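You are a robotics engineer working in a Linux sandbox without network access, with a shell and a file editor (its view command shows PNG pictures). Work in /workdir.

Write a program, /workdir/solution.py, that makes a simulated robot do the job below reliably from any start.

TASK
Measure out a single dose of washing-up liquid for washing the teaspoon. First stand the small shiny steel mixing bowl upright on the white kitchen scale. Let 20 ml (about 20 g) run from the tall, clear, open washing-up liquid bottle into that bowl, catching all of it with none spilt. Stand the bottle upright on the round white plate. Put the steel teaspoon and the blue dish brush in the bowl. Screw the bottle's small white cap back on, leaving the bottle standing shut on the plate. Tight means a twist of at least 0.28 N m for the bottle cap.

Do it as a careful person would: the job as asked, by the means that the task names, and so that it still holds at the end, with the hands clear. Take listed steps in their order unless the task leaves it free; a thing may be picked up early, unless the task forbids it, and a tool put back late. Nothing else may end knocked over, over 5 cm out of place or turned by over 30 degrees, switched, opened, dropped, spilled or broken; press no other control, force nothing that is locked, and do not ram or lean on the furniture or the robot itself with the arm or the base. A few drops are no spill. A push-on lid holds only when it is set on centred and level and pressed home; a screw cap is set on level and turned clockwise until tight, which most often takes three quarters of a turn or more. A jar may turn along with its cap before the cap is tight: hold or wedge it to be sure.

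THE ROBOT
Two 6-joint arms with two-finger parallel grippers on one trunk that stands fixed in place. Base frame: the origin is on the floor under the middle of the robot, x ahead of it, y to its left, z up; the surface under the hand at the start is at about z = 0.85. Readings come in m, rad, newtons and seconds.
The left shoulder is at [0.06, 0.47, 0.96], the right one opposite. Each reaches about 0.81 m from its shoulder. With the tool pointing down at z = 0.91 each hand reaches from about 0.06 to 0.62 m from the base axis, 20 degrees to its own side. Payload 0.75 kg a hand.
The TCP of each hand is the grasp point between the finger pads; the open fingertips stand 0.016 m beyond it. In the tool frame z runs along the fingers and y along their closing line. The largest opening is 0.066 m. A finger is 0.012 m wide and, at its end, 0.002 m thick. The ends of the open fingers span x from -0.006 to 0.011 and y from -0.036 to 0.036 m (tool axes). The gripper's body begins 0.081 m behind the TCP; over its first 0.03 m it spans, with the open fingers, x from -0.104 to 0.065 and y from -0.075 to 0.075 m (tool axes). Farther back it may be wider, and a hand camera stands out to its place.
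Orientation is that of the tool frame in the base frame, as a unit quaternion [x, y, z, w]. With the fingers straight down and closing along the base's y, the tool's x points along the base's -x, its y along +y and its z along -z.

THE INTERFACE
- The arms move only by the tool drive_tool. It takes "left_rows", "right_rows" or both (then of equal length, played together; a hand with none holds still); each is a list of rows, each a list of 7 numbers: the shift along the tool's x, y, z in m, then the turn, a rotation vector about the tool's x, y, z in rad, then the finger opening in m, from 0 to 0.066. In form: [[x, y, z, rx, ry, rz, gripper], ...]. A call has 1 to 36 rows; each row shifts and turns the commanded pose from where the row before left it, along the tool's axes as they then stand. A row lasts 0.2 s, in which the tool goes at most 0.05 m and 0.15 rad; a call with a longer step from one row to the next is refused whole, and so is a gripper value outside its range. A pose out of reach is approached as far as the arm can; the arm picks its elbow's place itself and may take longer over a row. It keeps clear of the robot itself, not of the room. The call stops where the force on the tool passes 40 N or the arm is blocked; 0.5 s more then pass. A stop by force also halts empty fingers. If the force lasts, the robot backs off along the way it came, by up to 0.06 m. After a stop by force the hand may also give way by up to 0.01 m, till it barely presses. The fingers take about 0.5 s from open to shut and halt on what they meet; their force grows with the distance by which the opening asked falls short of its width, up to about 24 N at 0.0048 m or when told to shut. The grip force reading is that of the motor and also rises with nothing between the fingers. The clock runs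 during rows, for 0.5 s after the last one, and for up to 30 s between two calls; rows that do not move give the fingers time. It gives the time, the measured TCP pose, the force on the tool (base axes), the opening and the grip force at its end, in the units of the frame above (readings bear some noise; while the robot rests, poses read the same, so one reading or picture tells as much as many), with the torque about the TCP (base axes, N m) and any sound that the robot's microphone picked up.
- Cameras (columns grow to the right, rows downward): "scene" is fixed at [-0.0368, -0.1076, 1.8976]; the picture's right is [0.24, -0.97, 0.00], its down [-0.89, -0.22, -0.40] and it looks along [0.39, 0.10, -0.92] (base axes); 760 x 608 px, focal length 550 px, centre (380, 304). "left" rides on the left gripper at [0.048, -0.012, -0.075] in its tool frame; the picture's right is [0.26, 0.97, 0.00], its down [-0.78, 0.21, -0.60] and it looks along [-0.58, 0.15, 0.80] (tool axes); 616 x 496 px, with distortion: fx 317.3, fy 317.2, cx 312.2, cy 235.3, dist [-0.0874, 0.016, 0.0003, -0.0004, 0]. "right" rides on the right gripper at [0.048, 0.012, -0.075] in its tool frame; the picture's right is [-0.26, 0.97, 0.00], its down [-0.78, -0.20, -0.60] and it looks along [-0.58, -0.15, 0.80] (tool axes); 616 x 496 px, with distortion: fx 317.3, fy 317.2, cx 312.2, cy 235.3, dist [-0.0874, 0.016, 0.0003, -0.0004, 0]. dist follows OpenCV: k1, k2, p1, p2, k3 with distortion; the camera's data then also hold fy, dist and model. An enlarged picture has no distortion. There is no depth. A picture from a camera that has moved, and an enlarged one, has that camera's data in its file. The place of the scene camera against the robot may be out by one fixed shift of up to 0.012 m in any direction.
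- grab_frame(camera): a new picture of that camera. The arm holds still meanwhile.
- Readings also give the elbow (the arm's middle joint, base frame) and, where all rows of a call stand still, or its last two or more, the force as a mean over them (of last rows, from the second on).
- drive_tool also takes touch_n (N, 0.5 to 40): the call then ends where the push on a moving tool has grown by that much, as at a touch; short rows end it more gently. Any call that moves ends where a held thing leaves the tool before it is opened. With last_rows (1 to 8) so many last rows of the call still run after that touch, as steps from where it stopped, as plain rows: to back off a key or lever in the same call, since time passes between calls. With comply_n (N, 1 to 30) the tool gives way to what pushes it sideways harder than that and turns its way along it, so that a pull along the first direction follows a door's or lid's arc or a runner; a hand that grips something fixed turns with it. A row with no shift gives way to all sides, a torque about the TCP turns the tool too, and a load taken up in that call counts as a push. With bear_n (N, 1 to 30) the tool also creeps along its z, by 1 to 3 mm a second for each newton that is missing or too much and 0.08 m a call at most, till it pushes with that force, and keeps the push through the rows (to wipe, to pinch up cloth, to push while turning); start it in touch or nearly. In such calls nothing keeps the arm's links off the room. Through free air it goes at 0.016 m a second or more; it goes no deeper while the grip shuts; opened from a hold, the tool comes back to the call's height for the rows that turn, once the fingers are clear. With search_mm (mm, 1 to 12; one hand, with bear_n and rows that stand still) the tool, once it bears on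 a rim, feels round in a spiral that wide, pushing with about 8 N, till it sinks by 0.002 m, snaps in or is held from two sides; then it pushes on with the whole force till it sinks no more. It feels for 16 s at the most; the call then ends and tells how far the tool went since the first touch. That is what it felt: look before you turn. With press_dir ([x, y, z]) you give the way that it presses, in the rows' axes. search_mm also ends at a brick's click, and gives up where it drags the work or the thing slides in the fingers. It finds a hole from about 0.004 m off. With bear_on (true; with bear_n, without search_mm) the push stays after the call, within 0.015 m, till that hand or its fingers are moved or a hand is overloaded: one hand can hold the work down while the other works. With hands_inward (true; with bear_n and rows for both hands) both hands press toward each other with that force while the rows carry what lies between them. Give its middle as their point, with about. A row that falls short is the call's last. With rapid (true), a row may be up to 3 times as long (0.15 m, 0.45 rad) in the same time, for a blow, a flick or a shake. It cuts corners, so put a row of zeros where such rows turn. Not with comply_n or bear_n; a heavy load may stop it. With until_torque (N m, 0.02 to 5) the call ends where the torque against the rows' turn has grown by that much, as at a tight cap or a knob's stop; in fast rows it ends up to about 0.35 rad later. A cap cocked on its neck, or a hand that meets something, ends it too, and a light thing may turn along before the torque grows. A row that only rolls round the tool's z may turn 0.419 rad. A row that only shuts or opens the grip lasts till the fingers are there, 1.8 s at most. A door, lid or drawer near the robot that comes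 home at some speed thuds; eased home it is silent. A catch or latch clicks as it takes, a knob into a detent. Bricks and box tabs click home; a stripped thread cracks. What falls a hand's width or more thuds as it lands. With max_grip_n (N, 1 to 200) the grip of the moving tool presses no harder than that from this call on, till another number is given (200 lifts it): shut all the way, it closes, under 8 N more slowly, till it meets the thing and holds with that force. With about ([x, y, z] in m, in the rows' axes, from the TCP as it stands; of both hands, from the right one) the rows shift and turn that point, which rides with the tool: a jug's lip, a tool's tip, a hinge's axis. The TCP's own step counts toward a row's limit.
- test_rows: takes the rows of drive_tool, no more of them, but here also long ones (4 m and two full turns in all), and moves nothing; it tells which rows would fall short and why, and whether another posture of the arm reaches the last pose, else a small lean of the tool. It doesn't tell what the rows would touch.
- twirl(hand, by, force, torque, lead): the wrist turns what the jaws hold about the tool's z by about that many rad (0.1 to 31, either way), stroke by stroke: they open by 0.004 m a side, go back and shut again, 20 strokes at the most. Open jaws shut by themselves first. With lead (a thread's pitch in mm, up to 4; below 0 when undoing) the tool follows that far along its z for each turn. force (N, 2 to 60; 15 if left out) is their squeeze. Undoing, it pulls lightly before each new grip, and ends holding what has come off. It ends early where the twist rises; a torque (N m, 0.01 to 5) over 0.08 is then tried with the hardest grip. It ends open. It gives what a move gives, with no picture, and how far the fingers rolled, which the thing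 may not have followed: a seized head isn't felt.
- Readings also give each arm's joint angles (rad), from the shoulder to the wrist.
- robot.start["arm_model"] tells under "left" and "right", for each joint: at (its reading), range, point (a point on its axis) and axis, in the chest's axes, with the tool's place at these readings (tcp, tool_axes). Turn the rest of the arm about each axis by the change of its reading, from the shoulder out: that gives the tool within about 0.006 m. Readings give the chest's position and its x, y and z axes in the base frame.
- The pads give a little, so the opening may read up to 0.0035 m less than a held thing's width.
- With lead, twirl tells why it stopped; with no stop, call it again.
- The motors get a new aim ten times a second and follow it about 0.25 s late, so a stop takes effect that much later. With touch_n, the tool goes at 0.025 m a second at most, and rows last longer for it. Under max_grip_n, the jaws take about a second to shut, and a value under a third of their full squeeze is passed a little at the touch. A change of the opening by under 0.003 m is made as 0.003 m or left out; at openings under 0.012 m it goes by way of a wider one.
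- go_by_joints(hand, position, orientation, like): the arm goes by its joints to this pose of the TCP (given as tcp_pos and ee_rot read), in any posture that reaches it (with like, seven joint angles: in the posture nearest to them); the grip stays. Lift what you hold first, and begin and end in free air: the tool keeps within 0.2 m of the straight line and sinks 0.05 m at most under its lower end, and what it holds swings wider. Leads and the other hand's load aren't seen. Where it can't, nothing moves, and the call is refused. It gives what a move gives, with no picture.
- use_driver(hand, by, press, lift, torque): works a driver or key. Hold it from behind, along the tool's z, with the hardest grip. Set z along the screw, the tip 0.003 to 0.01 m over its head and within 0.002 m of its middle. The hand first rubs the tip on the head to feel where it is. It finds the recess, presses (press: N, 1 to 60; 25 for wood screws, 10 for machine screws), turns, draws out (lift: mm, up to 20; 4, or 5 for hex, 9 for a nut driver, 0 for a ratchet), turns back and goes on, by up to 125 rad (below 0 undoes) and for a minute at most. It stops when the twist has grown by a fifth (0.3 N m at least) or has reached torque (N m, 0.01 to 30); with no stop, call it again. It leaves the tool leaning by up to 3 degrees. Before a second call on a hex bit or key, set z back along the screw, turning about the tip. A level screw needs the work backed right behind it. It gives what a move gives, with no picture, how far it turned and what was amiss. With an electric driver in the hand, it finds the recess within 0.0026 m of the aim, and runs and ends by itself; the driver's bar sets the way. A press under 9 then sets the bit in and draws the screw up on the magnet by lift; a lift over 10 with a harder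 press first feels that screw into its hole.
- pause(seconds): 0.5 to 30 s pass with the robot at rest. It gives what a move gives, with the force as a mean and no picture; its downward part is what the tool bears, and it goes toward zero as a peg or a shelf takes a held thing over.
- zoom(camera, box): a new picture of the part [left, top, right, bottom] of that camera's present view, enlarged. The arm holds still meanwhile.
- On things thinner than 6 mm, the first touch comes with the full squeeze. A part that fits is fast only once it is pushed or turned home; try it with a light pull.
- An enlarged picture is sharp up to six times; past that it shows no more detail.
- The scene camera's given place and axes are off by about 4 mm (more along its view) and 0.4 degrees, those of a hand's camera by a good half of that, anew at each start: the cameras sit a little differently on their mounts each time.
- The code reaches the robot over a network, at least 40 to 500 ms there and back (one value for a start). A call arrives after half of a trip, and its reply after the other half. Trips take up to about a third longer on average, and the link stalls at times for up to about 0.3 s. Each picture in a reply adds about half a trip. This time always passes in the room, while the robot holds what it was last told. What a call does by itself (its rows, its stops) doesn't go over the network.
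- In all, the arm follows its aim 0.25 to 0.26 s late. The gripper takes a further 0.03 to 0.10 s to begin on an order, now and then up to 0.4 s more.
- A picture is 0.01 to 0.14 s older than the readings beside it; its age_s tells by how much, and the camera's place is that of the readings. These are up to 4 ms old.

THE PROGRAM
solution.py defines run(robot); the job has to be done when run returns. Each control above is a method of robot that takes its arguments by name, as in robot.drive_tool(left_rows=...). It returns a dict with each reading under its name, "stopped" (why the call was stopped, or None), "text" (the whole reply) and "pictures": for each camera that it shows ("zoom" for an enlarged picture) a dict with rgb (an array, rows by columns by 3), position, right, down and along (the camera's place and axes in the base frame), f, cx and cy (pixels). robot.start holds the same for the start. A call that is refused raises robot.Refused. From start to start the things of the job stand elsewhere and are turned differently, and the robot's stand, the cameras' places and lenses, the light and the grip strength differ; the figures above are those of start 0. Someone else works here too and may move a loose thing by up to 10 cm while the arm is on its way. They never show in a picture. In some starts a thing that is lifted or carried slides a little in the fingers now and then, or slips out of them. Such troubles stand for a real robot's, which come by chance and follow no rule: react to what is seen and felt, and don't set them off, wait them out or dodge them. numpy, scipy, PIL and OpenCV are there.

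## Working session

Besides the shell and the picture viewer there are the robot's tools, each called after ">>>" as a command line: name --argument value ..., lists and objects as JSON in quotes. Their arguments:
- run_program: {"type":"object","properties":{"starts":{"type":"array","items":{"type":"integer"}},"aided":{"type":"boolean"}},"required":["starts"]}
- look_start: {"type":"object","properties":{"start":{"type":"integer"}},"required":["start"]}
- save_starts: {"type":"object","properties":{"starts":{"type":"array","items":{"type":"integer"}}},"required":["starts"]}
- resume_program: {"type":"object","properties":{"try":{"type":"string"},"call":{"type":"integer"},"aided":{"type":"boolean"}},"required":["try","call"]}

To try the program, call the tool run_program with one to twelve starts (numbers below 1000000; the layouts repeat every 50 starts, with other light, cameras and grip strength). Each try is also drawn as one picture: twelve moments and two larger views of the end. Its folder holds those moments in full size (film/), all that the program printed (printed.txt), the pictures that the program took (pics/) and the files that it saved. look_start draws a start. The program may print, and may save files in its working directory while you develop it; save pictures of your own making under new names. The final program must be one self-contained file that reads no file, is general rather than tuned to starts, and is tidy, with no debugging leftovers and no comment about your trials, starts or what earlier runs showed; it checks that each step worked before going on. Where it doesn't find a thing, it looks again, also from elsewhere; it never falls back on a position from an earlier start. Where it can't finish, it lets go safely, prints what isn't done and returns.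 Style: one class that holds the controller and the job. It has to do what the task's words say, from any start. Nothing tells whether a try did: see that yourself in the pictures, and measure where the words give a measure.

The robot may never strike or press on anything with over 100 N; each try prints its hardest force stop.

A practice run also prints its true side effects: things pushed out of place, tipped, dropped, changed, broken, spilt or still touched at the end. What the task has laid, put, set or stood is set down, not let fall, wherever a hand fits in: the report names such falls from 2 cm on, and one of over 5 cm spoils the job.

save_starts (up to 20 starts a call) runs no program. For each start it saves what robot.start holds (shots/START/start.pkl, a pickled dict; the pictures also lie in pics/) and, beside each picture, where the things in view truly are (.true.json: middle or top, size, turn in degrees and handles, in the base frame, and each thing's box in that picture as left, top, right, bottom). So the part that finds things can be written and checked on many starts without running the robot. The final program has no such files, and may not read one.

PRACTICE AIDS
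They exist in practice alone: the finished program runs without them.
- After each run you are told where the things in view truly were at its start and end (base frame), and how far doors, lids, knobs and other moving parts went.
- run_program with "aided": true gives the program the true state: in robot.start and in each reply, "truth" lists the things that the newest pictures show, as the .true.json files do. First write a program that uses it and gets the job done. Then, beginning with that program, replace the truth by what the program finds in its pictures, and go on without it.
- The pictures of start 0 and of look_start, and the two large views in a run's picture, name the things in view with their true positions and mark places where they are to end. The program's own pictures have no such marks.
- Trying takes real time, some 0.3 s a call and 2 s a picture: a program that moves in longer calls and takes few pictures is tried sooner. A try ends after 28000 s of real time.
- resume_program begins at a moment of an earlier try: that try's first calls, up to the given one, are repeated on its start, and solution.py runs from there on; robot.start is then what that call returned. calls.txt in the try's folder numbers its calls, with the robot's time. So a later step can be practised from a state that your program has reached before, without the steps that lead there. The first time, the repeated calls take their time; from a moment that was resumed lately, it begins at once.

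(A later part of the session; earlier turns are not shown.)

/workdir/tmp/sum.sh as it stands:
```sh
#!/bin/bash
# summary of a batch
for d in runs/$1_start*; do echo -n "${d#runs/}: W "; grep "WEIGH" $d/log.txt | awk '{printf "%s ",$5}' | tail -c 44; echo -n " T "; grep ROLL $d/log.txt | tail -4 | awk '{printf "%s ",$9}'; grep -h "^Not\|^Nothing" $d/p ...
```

>>> run_program --starts '[178,153,156,159,162,165,168,171,174,180,183,186]' --aided true

```text
start 178: the program ran to its end; ended at 61 s after 81 calls; force stops 0; side effects: none; picture: runs/038_start178/film.png
truly, at the start (base frame, m): steel mixing bowl middle [0.51, 0.38, 0.9], turned -90.0 degrees; kitchen scale pan top [0.568, 0.17, 0.868], turned -90.0 degrees; washing-up liquid bottle middle [0.559, 0.023, 0.997], turned 129.0 degrees; side plate middle [0.389, -0.246, 0.86], turned -153.0 degrees; teaspoon middle [0.358, 0.054, 0.857], turned -68.0 degrees; dish brush middle [0.334, 0.266, 0.87], turned 107.0 degrees; wire brush middle [0.595, 0.519, 0.87], turned -86.0 degrees; faceted glass middle [0.62, -0.51, 0.895], turned -90.0 degrees
truly, at the end (base frame, m): steel mixing bowl middle [0.51, 0.38, 0.9], turned -90.0 degrees; kitchen scale pan top [0.568, 0.17, 0.868], turned -90.0 degrees; washing-up liquid bottle middle [0.559, 0.023, 0.997], turned 129.0 degrees; side plate middle [0.389, -0.246, 0.86], turned -153.0 degrees; teaspoon middle [0.358, 0.054, 0.857], turned -68.0 degrees; dish brush middle [0.334, 0.266, 0.87], turned 107.0 degrees
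Nothing is done: the bottle isn't to be seen.
g None None survey@24:the bottle isn't to be seen survey@43:the bottle isn't to be seen survey@62:the bottle isn't to be seen survey@81:the bottle isn't to be seen

start 153: the program ran to its end; ended at 635 s after 387 calls; force stops 0; side effects: none; picture: runs/038_start153/film.png
truly, at the start (base frame, m): steel mixing bowl middle [0.51, 0.28, 0.9], turned -90.0 degrees; kitchen scale pan top [0.568, 0.07, 0.868], turned -90.0 degrees; washing-up liquid bottle middle [0.477, -0.082, 0.997], turned -17.0 degrees; side plate middle [0.389, -0.347, 0.86], turned 33.0 degrees; teaspoon middle [0.348, -0.08, 0.857], turned 149.0 degrees; dish brush middle [0.35, 0.23, 0.87], turned -90.0 degrees; wire brush middle [0.595, 0.419, 0.87], turned -86.0 degrees; faceted glass middle [0.62, -0.61, 0.895], turned -90.0 degrees
truly, at the end (base frame, m): steel mixing bowl middle [0.554, 0.06, 0.918], turned -96.0 degrees; kitchen scale pan top [0.568, 0.07, 0.868], turned -90.0 degrees; washing-up liquid bottle middle [0.383, -0.345, 1.003], turned 109.0 degrees; side plate middle [0.391, -0.343, 0.86], turned 31.0 degrees; teaspoon middle [0.566, 0.043, 0.899], turned 151.0 degrees; dish brush middle [0.602, 0.042, 0.954], turned 171.0 degrees; bottle cap middle [0.383, -0.345, 1.152], turned 174.0 degrees
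truly, parts that move: kitchen scale tare button slides from 0 (shut) to 2 (open) mm: -0 at the start, -0 to -0 on the way, -0 at the end; left hot plate heat dial turns from 210 (shut) to 0 (open) degrees: 210 at the start, 210 to 210 on the way, 210 at the end; right hot plate heat dial turns from 210 (shut) to 0 (open) degrees: 210 at the start, 210 to 210 on the way, 210 at the end; timer dial turns from 0 (shut) to 355 (open) degrees: 0 at the start, 0 to 0 on the way, 0 at the end
g 287 173

start 156: the program ran to its end; ended at 639 s after 405 calls; force stops 0; side effects: none; picture: runs/038_start156/film.png
truly, at the start (base frame, m): steel mixing bowl middle [0.51, 0.33, 0.9], turned -90.0 degrees; kitchen scale pan top [0.568, 0.12, 0.868], turned -90.0 degrees; washing-up liquid bottle middle [0.43, -0.027, 0.997], turned -25.0 degrees; side plate middle [0.382, -0.205, 0.86], turned 164.0 degrees; teaspoon middle [0.347, 0.07, 0.857], turned -164.0 degrees; dish brush middle [0.359, 0.415, 0.87], turned -93.0 degrees; wire brush middle [0.595, 0.469, 0.87], turned -86.0 degrees; faceted glass middle [0.62, -0.56, 0.895], turned -90.0 degrees
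truly, at the end (base frame, m): steel mixing bowl middle [0.564, 0.123, 0.918], turned -87.0 degrees; kitchen scale pan top [0.568, 0.12, 0.868], turned -90.0 degrees; washing-up liquid bottle middle [0.367, -0.236, 1.003], turned 106.0 degrees; side plate middle [0.362, -0.217, 0.86], turned 156.0 degrees; teaspoon middle [0.582, 0.115, 0.898], turned 152.0 degrees; dish brush middle [0.614, 0.134, 0.953], turned -177.0 degrees; bottle cap middle [0.367, -0.236, 1.152], turned 173.0 degrees
truly, parts that move: kitchen scale tare button slides from 0 (shut) to 2 (open) mm: -0 at the start, -0 to -0 on the way, -0 at the end; spray bottle trigger turns from 0 (shut) to 20 (open) degrees: -0 at the start, -0 to -0 on the way, -0 at the end; left hot plate heat dial turns from 210 (shut) to 0 (open) degrees: 210 at the start, 210 to 210 on the way, 210 at the end; right hot plate heat dial turns from 210 (shut) to 0 (open) degrees: 210 at the start, 210 to 210 on the way, 210 at the end; timer dial turns from 0 (shut) to 355 (open) degrees: 0 at the start, 0 to 0 on the way, 0 at the end
g 288 173

start 159: the program ran to its end; ended at 622 s after 396 calls; force stops 1, the hardest at 40 N; side effects: none; picture: runs/038_start159/film.png
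truly, at the start (base frame, m): steel mixing bowl middle [0.51, 0.38, 0.9], turned -90.0 degrees; kitchen scale pan top [0.568, 0.17, 0.868], turned -90.0 degrees; washing-up liquid bottle middle [0.448, -0.045, 0.997], turned 119.0 degrees; side plate middle [0.383, -0.247, 0.86], turned -99.0 degrees; teaspoon middle [0.314, 0.069, 0.857], turned -95.0 degrees; dish brush middle [0.336, 0.294, 0.87], turned 74.0 degrees; wire brush middle [0.595, 0.519, 0.87], turned -86.0 degrees; faceted glass middle [0.62, -0.51, 0.895], turned -90.0 degrees
truly, at the end (base frame, m): steel mixing bowl middle [0.56, 0.175, 0.918], turned -80.0 degrees; kitchen scale pan top [0.568, 0.17, 0.868], turned -90.0 degrees; washing-up liquid bottle middle [0.375, -0.25, 1.003], turned -63.0 degrees; side plate middle [0.383, -0.247, 0.86], turned -99.0 degrees; teaspoon middle [0.551, 0.191, 0.898], turned -60.0 degrees; dish brush middle [0.598, 0.21, 0.953], turned -142.0 degrees; bottle cap middle [0.375, -0.25, 1.152], turned 167.0 degrees
truly, parts that move: kitchen scale tare button slides from 0 (shut) to 2 (open) mm: -0 at the start, -0 to -0 on the way, -0 at the end; left hot plate heat dial turns from 210 (shut) to 0 (open) degrees: 210 at the start, 210 to 210 on the way, 210 at the end; right hot plate heat dial turns from 210 (shut) to 0 (open) degrees: 210 at the start, 210 to 210 on the way, 210 at the end; kettle switch turns from 0 (shut) to 14 (open) degrees: 0 at the start, 0 to 0 on the way, 0 at the end; timer dial turns from 0 (shut) to 355 (open) degrees: 0 at the start, 0 to 0 on the way, 0 at the end
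g 287 173 stop@230 put_spoon_in@230:the spoon isn't held

start 162: the program ran to its end; ended at 641 s after 413 calls; force stops 0; side effects: none; picture: runs/038_start162/film.png
truly, at the start (base frame, m): steel mixing bowl middle [0.51, 0.33, 0.9], turned -90.0 degrees; kitchen scale pan top [0.568, 0.12, 0.868], turned -90.0 degrees; washing-up liquid bottle middle [0.441, -0.039, 0.997], turned 106.0 degrees; side plate middle [0.384, -0.267, 0.86], turned 5.0 degrees; teaspoon middle [0.33, 0.012, 0.857], turned -61.0 degrees; dish brush middle [0.35, 0.28, 0.87], turned -90.0 degrees; wire brush middle [0.595, 0.469, 0.87], turned -86.0 degrees; faceted glass middle [0.62, -0.56, 0.895], turned -90.0 degrees
truly, at the end (base frame, m): steel mixing bowl middle [0.569, 0.118, 0.918], turned -88.0 degrees; washing-up liquid bottle middle [0.373, -0.244, 1.003], turned -63.0 degrees; side plate middle [0.373, -0.245, 0.86], turned 4.0 degrees; teaspoon middle [0.569, 0.134, 0.9], turned -58.0 degrees; dish brush middle [0.619, 0.132, 0.952], turned -156.0 degrees; bottle cap middle [0.373, -0.244, 1.152], turned 159.0 degrees
truly, parts that move: kitchen scale tare button slides from 0 (shut) to 2 (open) mm: -0 at the start, -0 to -0 on the way, -0 at the end; left hot plate heat dial turns from 210 (shut) to 0 (open) degrees: 210 at the start, 210 to 210 on the way, 210 at the end; right hot plate heat dial turns from 210 (shut) to 0 (open) degrees: 210 at the start, 210 to 210 on the way, 210 at the end; timer dial turns from 0 (shut) to 355 (open) degrees: 0 at the start, 0 to 0 on the way, 0 at the end; spray bottle trigger turns from 0 (shut) to 20 (open) degrees: -0 at the start, -0 to -0 on the way, -0 at the end
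g 287 173 stop@267 put_brush_in@267:the left arm was stopped in row 5 (left hand): the

start 165: the program ran to its end; ended at 788 s after 436 calls; force stops 0; side effects: none; picture: runs/038_start165/film.png
truly, at the start (base frame, m): steel mixing bowl middle [0.51, 0.28, 0.9], turned -90.0 degrees; kitchen scale pan top [0.568, 0.07, 0.868], turned -90.0 degrees; washing-up liquid bottle middle [0.609, -0.098, 0.997], turned -106.0 degrees; side plate middle [0.388, -0.315, 0.86], turned 14.0 degrees; teaspoon middle [0.394, -0.086, 0.857], turned -26.0 degrees; dish brush middle [0.359, 0.349, 0.87], turned 87.0 degrees; wire brush middle [0.595, 0.419, 0.87], turned -86.0 degrees; faceted glass middle [0.62, -0.61, 0.895], turned -90.0 degrees
truly, at the end (base frame, m): steel mixing bowl middle [0.57, 0.063, 0.918], turned -93.0 degrees; kitchen scale pan top [0.568, 0.07, 0.868], turned -90.0 degrees; washing-up liquid bottle middle [0.389, -0.314, 1.003], turned 118.0 degrees; side plate middle [0.387, -0.314, 0.86], turned 11.0 degrees; teaspoon middle [0.554, 0.062, 0.9], turned -22.0 degrees; dish brush middle [0.595, 0.018, 0.952], turned 116.0 degrees; bottle cap middle [0.389, -0.314, 1.152], turned 165.0 degrees
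truly, parts that move: kitchen scale tare button slides from 0 (shut) to 2 (open) mm: -0 at the start, -0 to -0 on the way, -0 at the end; left hot plate heat dial turns from 210 (shut) to 0 (open) degrees: 210 at the start, 210 to 210 on the way, 210 at the end; right hot plate heat dial turns from 210 (shut) to 0 (open) degrees: 210 at the start, 210 to 210 on the way, 210 at the end; timer dial turns from 0 (shut) to 355 (open) degrees: 0 at the start, 0 to 0 on the way, 0 at the end
g 287 173 stop@283 put_brush_in@283:the left arm was stopped in row 5 (left hand): the

start 168: the program ran to its end; ended at 798 s after 501 calls; force stops 0; side effects: none; picture: runs/038_start168/film.png
truly, at the start (base frame, m): steel mixing bowl middle [0.51, 0.23, 0.9], turned -90.0 degrees; kitchen scale pan top [0.568, 0.02, 0.868], turned -90.0 degrees; washing-up liquid bottle middle [0.557, -0.192, 0.997], turned 83.0 degrees; side plate middle [0.422, -0.459, 0.86], turned 72.0 degrees; teaspoon middle [0.347, -0.107, 0.857], turned 134.0 degrees; dish brush middle [0.35, 0.18, 0.87], turned -90.0 degrees; wire brush middle [0.595, 0.369, 0.87], turned -86.0 degrees; bottle cap middle [0.57, -0.28, 0.872], turned -90.0 degrees
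truly, at the end (base frame, m): steel mixing bowl middle [0.575, 0.007, 0.918], turned -96.0 degrees; kitchen scale pan top [0.568, 0.02, 0.868], turned -90.0 degrees; washing-up liquid bottle middle [0.419, -0.454, 1.003], turned -67.0 degrees; side plate middle [0.419, -0.457, 0.86], turned 61.0 degrees; teaspoon middle [0.596, -0.009, 0.901], turned -178.0 degrees; dish brush middle [0.626, 0.026, 0.953], turned -173.0 degrees; bottle cap middle [0.419, -0.454, 1.152], turned -175.0 degrees
truly, parts that move: kitchen scale tare button slides from 0 (shut) to 2 (open) mm: -0 at the start, -0 to -0 on the way, -0 at the end; right hot plate heat dial turns from 210 (shut) to 0 (open) degrees: 210 at the start, 210 to 210 on the way, 210 at the end; left hot plate heat dial turns from 210 (shut) to 0 (open) degrees: 210 at the start, 210 to 210 on the way, 210 at the end; timer dial turns from 0 (shut) to 355 (open) degrees: 0 at the start, 0 to 0 on the way, 0 at the end; spray bottle trigger turns from 0 (shut) to 20 (open) degrees: -0 at the start, -0 to -0 on the way, -0 at the end
g 288 173 put_spoon_in@250:the spoon isn't held stop@306 put_spoon_in@306:the left arm was stopped in row 1 (left hand): the stop@360 put_brush_in@360:the left arm was stopped in row 5 (left hand): the

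start 171: the program ran to its end; ended at 807 s after 436 calls; force stops 0; side effects: none; picture: runs/038_start171/film.png
truly, at the start (base frame, m): steel mixing bowl middle [0.51, 0.28, 0.9], turned -90.0 degrees; kitchen scale pan top [0.568, 0.07, 0.868], turned -90.0 degrees; washing-up liquid bottle middle [0.457, -0.086, 0.997], turned 128.0 degrees; side plate middle [0.372, -0.278, 0.86], turned -99.0 degrees; teaspoon middle [0.35, -0.014, 0.857], turned 59.0 degrees; dish brush middle [0.331, 0.202, 0.87], turned -94.0 degrees; wire brush middle [0.595, 0.419, 0.87], turned -86.0 degrees; faceted glass middle [0.62, -0.61, 0.895], turned -90.0 degrees
truly, at the end (base frame, m): steel mixing bowl middle [0.565, 0.064, 0.918], turned -93.0 degrees; washing-up liquid bottle middle [0.369, -0.28, 1.003], turned 113.0 degrees; side plate middle [0.372, -0.278, 0.86], turned -113.0 degrees; teaspoon middle [0.566, 0.042, 0.9], turned 122.0 degrees; dish brush middle [0.612, 0.047, 0.955], turned 172.0 degrees; bottle cap middle [0.369, -0.28, 1.152], turned 159.0 degrees
truly, parts that move: kitchen scale tare button slides from 0 (shut) to 2 (open) mm: -0 at the start, -0 to -0 on the way, -0 at the end; left hot plate heat dial turns from 210 (shut) to 0 (open) degrees: 210 at the start, 210 to 210 on the way, 210 at the end; right hot plate heat dial turns from 210 (shut) to 0 (open) degrees: 210 at the start, 210 to 210 on the way, 210 at the end; timer dial turns from 0 (shut) to 355 (open) degrees: 0 at the start, 0 to 0 on the way, 0 at the end
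g 288 173 search:plate/scene

start 174: the program ran to its end; ended at 736 s after 439 calls; force stops 1, the hardest at 40 N; side effects: none; picture: runs/038_start174/film.png
truly, at the start (base frame, m): steel mixing bowl middle [0.51, 0.28, 0.9], turned -90.0 degrees; kitchen scale pan top [0.568, 0.07, 0.868], turned -90.0 degrees; washing-up liquid bottle middle [0.593, -0.101, 0.997], turned 143.0 degrees; side plate middle [0.394, -0.283, 0.86], turned -18.0 degrees; teaspoon middle [0.341, -0.024, 0.857], turned -154.0 degrees; dish brush middle [0.331, 0.161, 0.87], turned -94.0 degrees; wire brush middle [0.595, 0.419, 0.87], turned -86.0 degrees; faceted glass middle [0.62, -0.61, 0.895], turned -90.0 degrees
truly, at the end (base frame, m): steel mixing bowl middle [0.565, 0.064, 0.918], turned -95.0 degrees; washing-up liquid bottle middle [0.385, -0.281, 1.003], turned -62.0 degrees; side plate middle [0.388, -0.279, 0.86], turned -26.0 degrees; teaspoon middle [0.584, 0.049, 0.9], turned 175.0 degrees; dish brush middle [0.616, 0.063, 0.954], turned -173.0 degrees; bottle cap middle [0.385, -0.281, 1.152], turned 176.0 degrees
truly, parts that move: kitchen scale tare button slides from 0 (shut) to 2 (open) mm: -0 at the start, -0 to -0 on the way, -0 at the end; left hot plate heat dial turns from 210 (shut) to 0 (open) degrees: 210 at the start, 210 to 210 on the way, 210 at the end; right hot plate heat dial turns from 210 (shut) to 0 (open) degrees: 210 at the start, 210 to 210 on the way, 210 at the end; timer dial turns from 0 (shut) to 355 (open) degrees: 0 at the start, 0 to 0 on the way, 0 at the end
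g 287 173 stop@253 put_spoon_in@254:the spoon isn't held stop@375 spiral

start 180: the program ran to its end; ended at 576 s after 398 calls; force stops 0; side effects: none; picture: runs/038_start180/film.png
truly, at the start (base frame, m): steel mixing bowl middle [0.51, 0.38, 0.9], turned -90.0 degrees; kitchen scale pan top [0.568, 0.17, 0.868], turned -90.0 degrees; washing-up liquid bottle middle [0.562, 0.009, 0.997], turned -107.0 degrees; side plate middle [0.392, -0.187, 0.86], turned -175.0 degrees; teaspoon middle [0.425, 0.022, 0.857], turned -158.0 degrees; dish brush middle [0.356, 0.364, 0.87], turned 85.0 degrees; wire brush middle [0.595, 0.519, 0.87], turned -86.0 degrees; faceted glass middle [0.62, -0.51, 0.895], turned -90.0 degrees
truly, at the end (base frame, m): steel mixing bowl middle [0.569, 0.187, 0.918], turned -82.0 degrees; kitchen scale pan top [0.568, 0.17, 0.868], turned -90.0 degrees; washing-up liquid bottle middle [0.392, -0.193, 1.003], turned -72.0 degrees; side plate middle [0.392, -0.192, 0.86], turned -180.0 degrees; teaspoon middle [0.569, 0.18, 0.901], turned -132.0 degrees; dish brush middle [0.595, 0.142, 0.952], turned 119.0 degrees
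truly, parts that move: kitchen scale tare button slides from 0 (shut) to 2 (open) mm: -0 at the start, -0 to -0 on the way, -0 at the end; spray bottle trigger turns from 0 (shut) to 20 (open) degrees: -0 at the start, -0 to -0 on the way, -0 at the end; left hot plate heat dial turns from 210 (shut) to 0 (open) degrees: 210 at the start, 210 to 210 on the way, 210 at the end; right hot plate heat dial turns from 210 (shut) to 0 (open) degrees: 210 at the start, 210 to 210 on the way, 210 at the end; kettle switch turns from 0 (shut) to 14 (open) degrees: 0 at the start, 0 to 0 on the way, 0 at the end; timer dial turns from 0 (shut) to 355 (open) degrees: 0 at the start, 0 to 0 on the way, 0 at the end
g 288 173

start 183: the program ran to its end; ended at 454 s after 296 calls; force stops 0; side effects: none; picture: runs/038_start183/film.png
truly, at the start (base frame, m): steel mixing bowl middle [0.46, 0.33, 0.9], turned -90.0 degrees; kitchen scale pan top [0.518, 0.12, 0.868], turned -90.0 degrees; washing-up liquid bottle middle [0.411, -0.032, 0.997], turned 107.0 degrees; side plate middle [0.343, -0.266, 0.86], turned -110.0 degrees; teaspoon middle [0.285, -0.021, 0.857], turned 54.0 degrees; dish brush middle [0.3, 0.28, 0.87], turned -90.0 degrees; wire brush middle [0.545, 0.469, 0.87], turned -86.0 degrees; faceted glass middle [0.57, -0.56, 0.895], turned -90.0 degrees; faceted glass middle [0.58, -0.68, 0.895], turned -90.0 degrees
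truly, at the end (base frame, m): steel mixing bowl middle [0.515, 0.118, 0.918], turned -87.0 degrees; kitchen scale pan top [0.518, 0.12, 0.868], turned -90.0 degrees; washing-up liquid bottle middle [0.423, -0.318, 1.003], turned -65.0 degrees; side plate middle [0.422, -0.318, 0.86], turned -109.0 degrees; teaspoon middle [0.52, 0.102, 0.9], turned 65.0 degrees; dish brush middle [0.553, 0.152, 0.952], turned -142.0 degrees
truly, parts that move: kitchen scale tare button slides from 0 (shut) to 2 (open) mm: -0 at the start, -0 to -0 on the way, -0 at the end; left hot plate heat dial turns from 210 (shut) to 0 (open) degrees: 210 at the start, 210 to 210 on the way, 210 at the end; timer dial turns from 0 (shut) to 355 (open) degrees: 0 at the start, 0 to 0 on the way, 0 at the end; right hot plate heat dial turns from 210 (shut) to 0 (open) degrees: 210 at the start, 210 to 210 on the way, 210 at the end
Not done: screw the cap on, as the right arm has no way to do it.
g 290 173 search:plate/scene shut_bottle@287:the right arm has no way to do it shut_bottle@290:the right arm has no way to do it shut_bottle@293:the right arm has no way to do it shut_bottle@296:the right arm has no way to do it

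start 186: the program ran to its end; ended at 635 s after 422 calls; force stops 1, the hardest at 40 N; side effects: none; picture: runs/038_start186/film.png
truly, at the start (base frame, m): steel mixing bowl middle [0.51, 0.28, 0.9], turned -90.0 degrees; kitchen scale pan top [0.568, 0.07, 0.868], turned -90.0 degrees; washing-up liquid bottle middle [0.515, -0.15, 0.997], turned 175.0 degrees; side plate middle [0.39, -0.322, 0.86], turned -2.0 degrees; teaspoon middle [0.338, -0.074, 0.857], turned 36.0 degrees; dish brush middle [0.35, 0.23, 0.87], turned -90.0 degrees; wire brush middle [0.595, 0.419, 0.87], turned -86.0 degrees; faceted glass middle [0.62, -0.61, 0.895], turned -90.0 degrees
truly, at the end (base frame, m): steel mixing bowl middle [0.565, 0.064, 0.918], turned -94.0 degrees; washing-up liquid bottle middle [0.384, -0.31, 1.003], turned -65.0 degrees; side plate middle [0.388, -0.32, 0.86], turned -10.0 degrees; teaspoon middle [0.58, 0.053, 0.898], turned 146.0 degrees; dish brush middle [0.613, 0.044, 0.954], turned 170.0 degrees; bottle cap middle [0.384, -0.31, 1.152], turned 127.0 degrees
truly, parts that move: kitchen scale tare button slides from 0 (shut) to 2 (open) mm: -0 at the start, -0 to -0 on the way, -0 at the end; left hot plate heat dial turns from 210 (shut) to 0 (open) degrees: 210 at the start, 210 to 210 on the way, 210 at the end; right hot plate heat dial turns from 210 (shut) to 0 (open) degrees: 210 at the start, 210 to 210 on the way, 210 at the end; timer dial turns from 0 (shut) to 355 (open) degrees: 0 at the start, 0 to 0 on the way, 0 at the end
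g 288 173 stop@240
```

```bash
cd /workdir; tmp/sum.sh 038; cat src/d_finding.py; head -c 5000 runs/038_start178/log.txt; ls runs/038_start178/pics | head -50
```

```text
038_start153: W 173 174 176 179 184 188 191 193 193 217 287  T 0.44 0.53 0.57 0.64 
038_start156: W 173 174 177 181 185 190 192 194 194 218 288  T 0.42 0.52 0.58 0.62 
038_start159: W 173 176 179 181 186 190 193 193 193 217 287  T 0.28 0.41 0.46 0.56 
038_start162: W 173 176 180 183 185 189 193 193 217 217 287  T 0.43 0.52 0.51 0.58 
038_start165: W 174 177 181 184 187 192 193 193 217 217 287  T 0.31 0.39 0.48 0.59 
038_start168: W 181 186 189 192 194 194 194 194 218 218 288  T 0.39 0.42 0.49 0.58 
038_start171: W 173 174 176 180 184 189 191 193 193 218 288  T 0.46 0.49 0.54 0.59 
038_start174: W 173 175 178 182 185 189 193 193 193 217 287  T 0.29 0.39 0.50 0.54 
038_start178: W  T Nothing is done: the bottle isn't to be seen. 
038_start180: W 173 178 183 186 188 190 192 194 194 218 288  T 0.45 0.45 0.55 0.59 
038_start183: W 179 184 188 190 192 192 192 196 196 220 290  T Not done: screw the cap on, as the right arm has no way to do it. 
038_start186: W 173 173 176 181 184 187 191 194 194 218 288  T 0.35 0.45 0.52 0.55 

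    # ------------------------------------------------------------------ finding the things

    def floor(self, name, point):
        """The height on which a thing stands at a point."""
        for thing, under, reach, height in (("bowl", "scale", 0.08, PAN_HEIGHT), ("bottle", "plate", 0.06, PLATE_FLOOR),
                                            ("cap", "bottle", 0.025, BOTTLE_HEIGHT - CAP_DEPTH)):
            if name == thing and under in self.obstacles and self.apart(point, self.found[under]) < reach:
                return self.found[under][2] + height
        return COUNTER

    def spot(self, place, offset):
        """A point given in the frame of a thing at a place (x, y, z, turn)."""
        return place[:3] + np.asarray(offset) @ self.about_z(place[3]).T

    def cap_on(self):
        return "cap" in self.found and self.found["cap"][2] > COUNTER

    def note(self, name, place):
        balls = np.array(BALLS[name])
        x, y, z = self.spot(place, balls[:, :3]).T
        self.found[name], self.obstacles[name] = place, np.c_[x, y, balls[:, 3], z + balls[:, 3]]
        if name == "bottle" and self.cap_on():
            self.note("cap", place + [0, 0, BOTTLE_HEIGHT - CAP_DEPTH, 0])
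        return place

    def locate(self, name, view, near, doubt=0.15):
        """The fit and the place of a thing near a rough place, in a view or, from afar, in an enlarged one."""
        middle, frame, lever = FRAMES[name]
        place = np.r_[near[:2], self.floor(name, near), near[3]]
        centre, expected = place[:3] + middle * UP, place
        if np.linalg.norm(centre - view["position"]) > 0.001 * view["f"]:
            view, expected = self.enlarge(view, centre, frame), None
        coarse, fine = (0.001, 0.0005) if name == "spoon" else (0.0015, 0.0006)
        rough, sharp = (self.edge_view(view, name, centre, grain, doubt) for grain in (coarse, fine))
        matches = []
        for turn in np.arange(0, 180, 30) * DEG if name == "bottle" and expected is None else [0]:
            first = self.match(name, rough, place + [0, 0, 0, turn], 0.016, 0.3, 0.8 * coarse, expected)[1]
            matches.append(self.match(name, sharp, first, 1.5 * coarse, 1.5 * coarse / max(lever, 0.001), 0.8 * fine, expected))
        return max(matches, key=lambda match: match[0] + 0.025 * (match is matches[0]))

    def search(self, name, camera):
        """The fit and the place of the best match for a thing anywhere on the counter, in a new picture.

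        The back of the counter is cluttered, so the likely places at its front are looked at first."""
        view, swing = self.grab(camera), 0.1 if name == "scale" else np.pi
        edges = self.edge_view(view, name, np.array([0.48, view["position"][1], COUNTER + FRAMES[name][0]]), GRAINS[name], 1)
        front = self.found["scale"][0] + FRONT_EDGE if "scale" in self.found else 0.3
        tiles = itertools.product(front + np.arange(0.033, 0.42, 0.066), np.arange(-0.69, 0.56, 0.066))
        likely = [self.match(name, edges, np.array([*tile, COUNTER, 0]), 0.033, swing, 1.5 * GRAINS[name])
                  for tile in tiles if camera == "scene" or self.apart(tile, view["position"]) < 0.45]
        best = (-np.inf, None)
        for _, place in sorted(likely, key=lambda match: 0.25 * match[1][0] - match[0])[:7]:
            match = self.locate(name, view, place, 0.5 if name in ("spoon", "bottle") else 0.15)
            best = max(best, match, key=lambda match: match[0])
            if best[0] > CERTAIN[name] + 0.08:
                break
        return best

    def lookouts(self, hand, aim):
        """Poses from which a hand's camera has a wide, free view of the counter around a point."""
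        for swing, pitch, far in itertools.product((0, -0.5, 0.5), (90, 75, 60, 45), (0.38, 0.3)):
            axes = self.tool(self.bearing(aim - SHOULDER[hand]) + swing, pitch * DEG)
            yield abs(swing) + 0.01 * (90 - pitch) - 4 * (far - 0.38), [(aim - axes @ [-0.04, 0, far], axes)]

    def looks(self, name, cameras):
        """One look for a thing after another: where it was, all over the counter, with the free arms aside, from their hands."""
        for camera in cameras if name in self.found else ():
            fit, place = self.locate(name, self.cameras[camera] if camera == "scene" else self.grab(camera), self.found[name])
            yield fit + EXPECTED, place
        yield self.search(name, "scene")
        hands = [hand for hand in HANDS if self.grip[hand] > 0]
        for hand in hands:
            self.park(hand)
        fit, guess = self.search(name, "scene")
        yield fit, guess
        last = self.found.get(name, self.found.get("bottle", guess))[:2]
        aims = sorted(itertools.product((0.36, 0.56), (-0.55, -0.25, 0.05, 0.35)), key=lambda aim: self.apart(aim, last))
        for aim in [guess] * int(fit + EXPECTED > CERTAIN[name]) + [last] + aims[:4] if hands and self.sightings else ():
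            aim = self.at_height(aim, COUNTER)
            hand = min(hands, key=lambda hand: self.apart(aim, SHOULDER[hand]))
            if self.can(hand, self.lookouts(hand, aim)):
                self.travel(hand, self.choose(hand, self.lookouts(hand, aim))[0])
                match = self.search(name, hand)
                self.park(hand)
                yield match

    def find(self, name, cameras=("scene",)):
        """The place (x, y, z, turn) of a thing as it is seen now."""
        for fit, place in self.looks(name, cameras):
            if fit > CERTAIN[name]:
                return self.note(name, place)
        raise RuntimeError(f"the {name} isn't to be seen")

    def known(self, name):
        """The place at which a thing was last seen or left."""
        return self.found[name] if name in self.found else self.find(name)

    def find_held_cap(self):
        """Where the middle of the cap's lower edge lies in the frame of the right tool. The cap may have slid or swung."""
        view = self.grab("right")
        point, axes = self.pose("right")
        edges = self.edge_view(view, "cap", point, 0.0004)
        across, best = np.arange(-0.012, 0.0121, 0.0003), (0.3, None)
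        for depth, swing in itertools.product(np.arange(0.012, 0.034, 0.0005), np.arange(-16, 17, 2) * DEG):
            turn = axes @ self.about_y(swing) * [1, -1, -1]
            from_cap = dict(edges, position=(edges["position"] - point - depth * axes[:, 2]) @ turn, axes=turn.T @ edges["axes"])
            fits = self.fits("cap", from_cap, np.zeros(4), np.c_[across, 0 * across])
            if fits.max() > best[0]:
                best = fits.max(), np.array([across[fits.argmax()], 0, depth])
        if best[1] is None:
            raise RuntimeError("the cap doesn't sit straight in the hand")
        return best[1]

    def find_mouth(self, rough, axes):
        """Hold the cap at two places beside the bottle's mouth, and find the neck's faint rings in both pictures."""
        ticks = np.arange(-0.012, 0.0121, 0.0003)
        shifts, fits = np.stack(np.meshgrid(ticks, ticks), -1).reshape(-1, 2), 0
        for side in (-0.012, 0.012):
            self.move("right", (rough + 0.018 * UP - axes @ (self.held["right"][1] + [0.03, side, 0]), axes))
            view = self.enlarge(self.grab("right"), rough, 0.04)
            fits += self.fits("mouth", self.edge_view(view, "mouth", rough + 0.01 * UP, 0.0004), np.r_[rough, 0], shifts) / 2
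        if fits.max() < 0.25:
            raise RuntimeError("the bottle's mouth isn't to be seen")
        return rough + [*shifts[fits.argmax()], 0]

    def read_display(self, view):
        """The number on the scale's display in an enlarged picture, or None."""
        rows, columns = np.mgrid[-130:130, -220:220] * 0.0002
        points = self.spot(self.found["scale"], DISPLAY + np.stack([-rows, -columns, 0 * rows], -1))
        grey = self.sample(self.corrected(view), points)[0].mean(-1)
        _, labels, boxes, _ = cv2.connectedComponentsWithStats((grey < 0.42 * np.median(grey)).astype(np.uint8))
        number = ""
        for label in np.argsort(boxes[:, 0]):
            x, y, width, height, _ = boxes[label]
            if 50 < height < 85 and 30 < width < 65 and abs(y + height / 2 - 130) < 60:
                ink = cv2.resize(np.float32(labels[y:y + height, x:x + width] == label), (5, 8), interpolation=cv2.INTER_AREA)
                misfits = np.sqrt(((DIGITS - ink.ravel()) ** 2).mean(1))
                number += str(misfits.argmin()) if misfits.min() < 0.2 else "?"
        return int(number[:-1]) if number[:-1].isdigit() else None

    def weigh(self, view, last=None):
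        """What the scale shows once it has come to rest, read with the camera of a view."""
        for _ in range(8):
            weight = self.read_display(self.enlarge(view, self.spot(self.found["scale"], DISPLAY), 0.04))
            if weight is not None and weight == last:
                return weight
            last = weight
            self.ask("pause", seconds=2)
        raise RuntimeError("the scale can't be read")
[0 0.0 r0] ==== STEP survey
[1 3.7 r3]   drive 15 l p [0.1963 0.6283 1.1612] err [-3.7 -1.7  1.2] [-0.1 -0.8 -0.1] q [-0.87 -0.44  1.66  0.01  1.92 -0.02] F [6.1, 6.7, 7.5] T [-0.03, 0.15, 0.07] gap 0.0660 0
[2 7.5 r5]   drive 15 r p [ 0.1978 -0.6296  1.1631] err [-2.2  0.4  3.1] [-0.1 -0.6 -0.3] q [-0.87 -0.43  1.64  0.01  1.92 -0.01] F [8.0, -6.1, 9.1] T [-0.39, -0.25, -0.04] gap 0.0660 0
[2 7.5 r5] SEARCH scale scene
[4 7.5 r9] LOCATE scale scene fit 0.81 OK [0.5733 0.1597 0.85   0.    ] moved 1.4 off [  5.3 -10.3]  v004_scene.pkl 1.8s
[4 7.5 r9] SEARCH bowl scene
[6 7.5 r11] LOCATE bowl scene fit 0.85 OK [ 0.515   0.3684  0.85   -0.    ] moved 2.7 off [  5.  -11.6]  v006_scene.pkl 1.0s
[6 7.5 r11] SEARCH plate scene
[8 7.5 r13] LOCATE plate scene fit 0.93 OK [ 0.3947 -0.2556  0.85   -0.    ] moved 3.4 off [ 5.7 -9.6]  v008_scene.pkl 1.2s
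[8 7.5 r13] SEARCH bottle scene
[10 7.5 r21] LOCATE bottle scene fit 0.34 LOW [0.535  0.3134 0.85   0.0995] moved 2.2 off [-24.  290.4] 56.7 v010_scene.pkl 2.6s
[11 7.5 r23] LOCATE bottle scene fit 0.23 LOW [ 0.4603  0.3202  0.85   -0.6481] moved 2.4 off [-98.7 297.2] 13.9 v011_scene.pkl 1.2s
[12 7.5 r24] LOCATE bottle scene fit 0.22 LOW [ 0.4638 -0.2394  0.85   -0.0495] moved 6.9 off [ -95.2 -262.4] 48.2 v012_scene.pkl 1.1s
[13 7.5 r25] LOCATE bottle scene fit 0.28 LOW [0.586  0.3521 0.85   1.1467] moved 2.6 off [ 27.  329.1] -63.3 v013_scene.pkl 1.2s
[14 7.5 r26] LOCATE bottle scene fit 0.22 LOW [0.5242 0.3482 0.85   0.4491] moved 3.1 off [-34.8 325.2] 76.7 v014_scene.pkl 1.3s
[15 7.5 r27] LOCATE bottle scene fit 0.20 LOW [0.3275 0.0731 0.85   2.668 ] moved 23.7 off [-231.5   50.1] 23.9 v015_scene.pkl 1.2s
[16 7.5 r29] LOCATE bottle scene fit 0.14 LOW [ 0.43   -0.1903  0.85   -0.4991] moved 2.4 off [-129.  -213.3] 22.4 v016_scene.pkl 1.4s
[16 7.5 r29] SEARCH bottle scene
[18 7.5 r36] LOCATE bottle scene fit 0.32 LOW [0.535  0.313  0.85   0.0995] moved 1.9 off [-24. 290.] 56.7 v018_scene.pkl 2.9s
[19 7.5 r38] LOCATE bottle scene fit 0.24 LOW [ 0.4603  0.3197  0.85   -0.6481] moved 1.9 off [-98.7 296.7] 13.9 v019_scene.pkl 1.6s
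[20 7.5 r39] LOCATE bottle scene fit 0.22 LOW [ 0.4643 -0.2389  0.85   -0.0495] moved 6.3 off [ -94.7 -261.9] 48.2 v020_scene.pkl 1.2s
[21 7.5 r40] LOCATE bottle scene fit 0.26 LOW [0.586  0.3526 0.85   1.1467] moved 2.2 off [ 27.  329.6] -63.3 v021_scene.pkl 1.5s
[22 7.5 r42] LOCATE bottle scene fit 0.24 LOW [0.5249 0.3479 0.85   0.4741] moved 3.9 off [-34.1 324.9] 78.2 v022_scene.pkl 1.5s
[23 7.5 r43] LOCATE bottle scene fit 0.14 LOW [ 0.4319 -0.1913  0.85   -0.4991] moved 3.7 off [-127.1 -214.3] 22.4 v023_scene.pkl 1.6s
[24 7.5 r45] LOCATE bottle scene fit 0.18 LOW [ 0.4433  0.3422  0.85   -1.0722] moved 0.2 off [-115.7  319.2] -10.4 v024_scene.pkl 1.8s
[24 7.5 r45] MISHAP survey Traceback (most recent call last):
  File "solution.py", line 1770, in logged
    try: return step()
                ~~~~^^
  File "solution.py", line 1167, in survey
    self.find(name)
    ~~~~~~~~~^^^^^^
  File "solution.py", line 1003, in find
    raise RuntimeError(f"the {name} isn't to be seen")
RuntimeError: the bottle isn't to be seen

[24 7.5 r45] ==== STEP survey
[25 7.5 r46] LOCATE scale scene fit 0.81 OK [0.5733 0.1597 0.85   0.    ] moved 0.0 off [  5.3 -10.3]  v025_scene.pkl 1.3s
[26 7.5 r48] LOCATE bowl scene fit 0.86 OK [ 0.515   0.3684  0.85   -0.    ] moved 0.0 off [  5.  -11.6]  v026_scene.pkl 1.3s
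[27 7.5 r49] LOCATE plate scene fit 0.93 OK [ 0.3947 -0.2556  0.85   -0.    ] moved 0.0 off [ 5.7 -9.6]  v027_scene.pkl 1.1s
[27 7.5 r49] SEARCH bottle scene
[29 7.5 r58] LOCATE bottle scene fit 0.33 LOW [0.5345 0.3134 0.85   0.0995] moved 1.9 off [-24.5 290.4] 56.7 v029_scene.pkl 2.4s
[30 7.5 r59] LOCATE bottle scene fit 0.24 LOW [ 0.4603  0.3197  0.85   -0.6481] moved 1.9 off [-98.7 296.7] 13.9 v030_scene.pkl 1.3s
[31 7.5 r61] LOCATE bottle scene fit 0.23 LOW [ 0.4638 -0.2394  0.85   -0.0495] moved 6.9 off [ -95.2 -262.4] 48.2 v031_scene.pkl 1.5s
[32 7.5 r63] LOCATE bottle scene fit 0.26 LOW [0.5855 0.3526 0.85   1.1467] moved 1.9 off [ 26.5 329.6] -63.3 v032_scene.pkl 2.0s
[33 7.5 r64] LOCATE bottle scene fit 0.23 LOW [0.526  0.3486 0.85   0.4736] moved 4.9 off [-33.  325.6] 78.1 v033_scene.pkl 1.8s
[34 7.5 r66] LOCATE bottle scene fit 0.31 LOW [ 0.583  -0.0888  0.85   -1.2467] moved 2.1 off [  24.  -111.8] -20.4 v034_scene.pkl 1.2s
[35 7.5 r67] LOCATE bottle scene fit 0.18 LOW [ 0.3076  0.0776  0.85   -0.1   ] moved 9.4 off [-251.4   54.6] 45.3 v035_scene.pkl 1.5s
[35 7.5 r67] SEARCH bottle scene
[37 7.5 r74] LOCATE bottle scene fit 0.34 LOW [0.5345 0.313  0.85   0.0995] moved 1.5 off [-24.5 290. ] 56.7 v037_scene.pkl 3.1s
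[38 7.5 r76] LOCATE bottle scene fit 0.23 LOW [ 0.4615  0.3185  0.85   -0.6231] moved 0.5 off [-97.5 295.5] 15.3 v038_scene.pkl 1.6s
[39 7.5 r77] LOCATE bottle scene fit 0.23 LOW [ 0.4638 -0.2394  0.85   -0.0495] moved 6.9 off [ -95.2 -262.4] 48.2 v039_scene.pkl 1.3s
[40 7.5 r78] LOCATE bottle scene fit 0.27 LOW [0.586  0.3526 0.85 000_left.json
000_left.png
000_right.json
000_right.png
000_scene.json
000_scene.png
004_scene.json
004_scene.png
005_zoom.json
005_zoom.png
006_scene.json
006_scene.png
007_zoom.json
007_zoom.png
008_scene.json
008_scene.png
009_zoom.json
009_zoom.png
010_scene.json
010_scene.png
011_zoom.json
011_zoom.png
012_zoom.json
012_zoom.png
013_zoom.json
013_zoom.png
014_zoom.json
014_zoom.png
015_zoom.json
015_zoom.png
016_zoom.json
016_zoom.png
017_zoom.json
017_zoom.png
019_scene.json
019_scene.png
020_zoom.json
020_zoom.png
021_zoom.json
021_zoom.png
022_zoom.json
022_zoom.png
023_zoom.json
023_zoom.png
024_zoom.json
024_zoom.png
025_zoom.json
025_zoom.png
026_zoom.json
026_zoom.png
```

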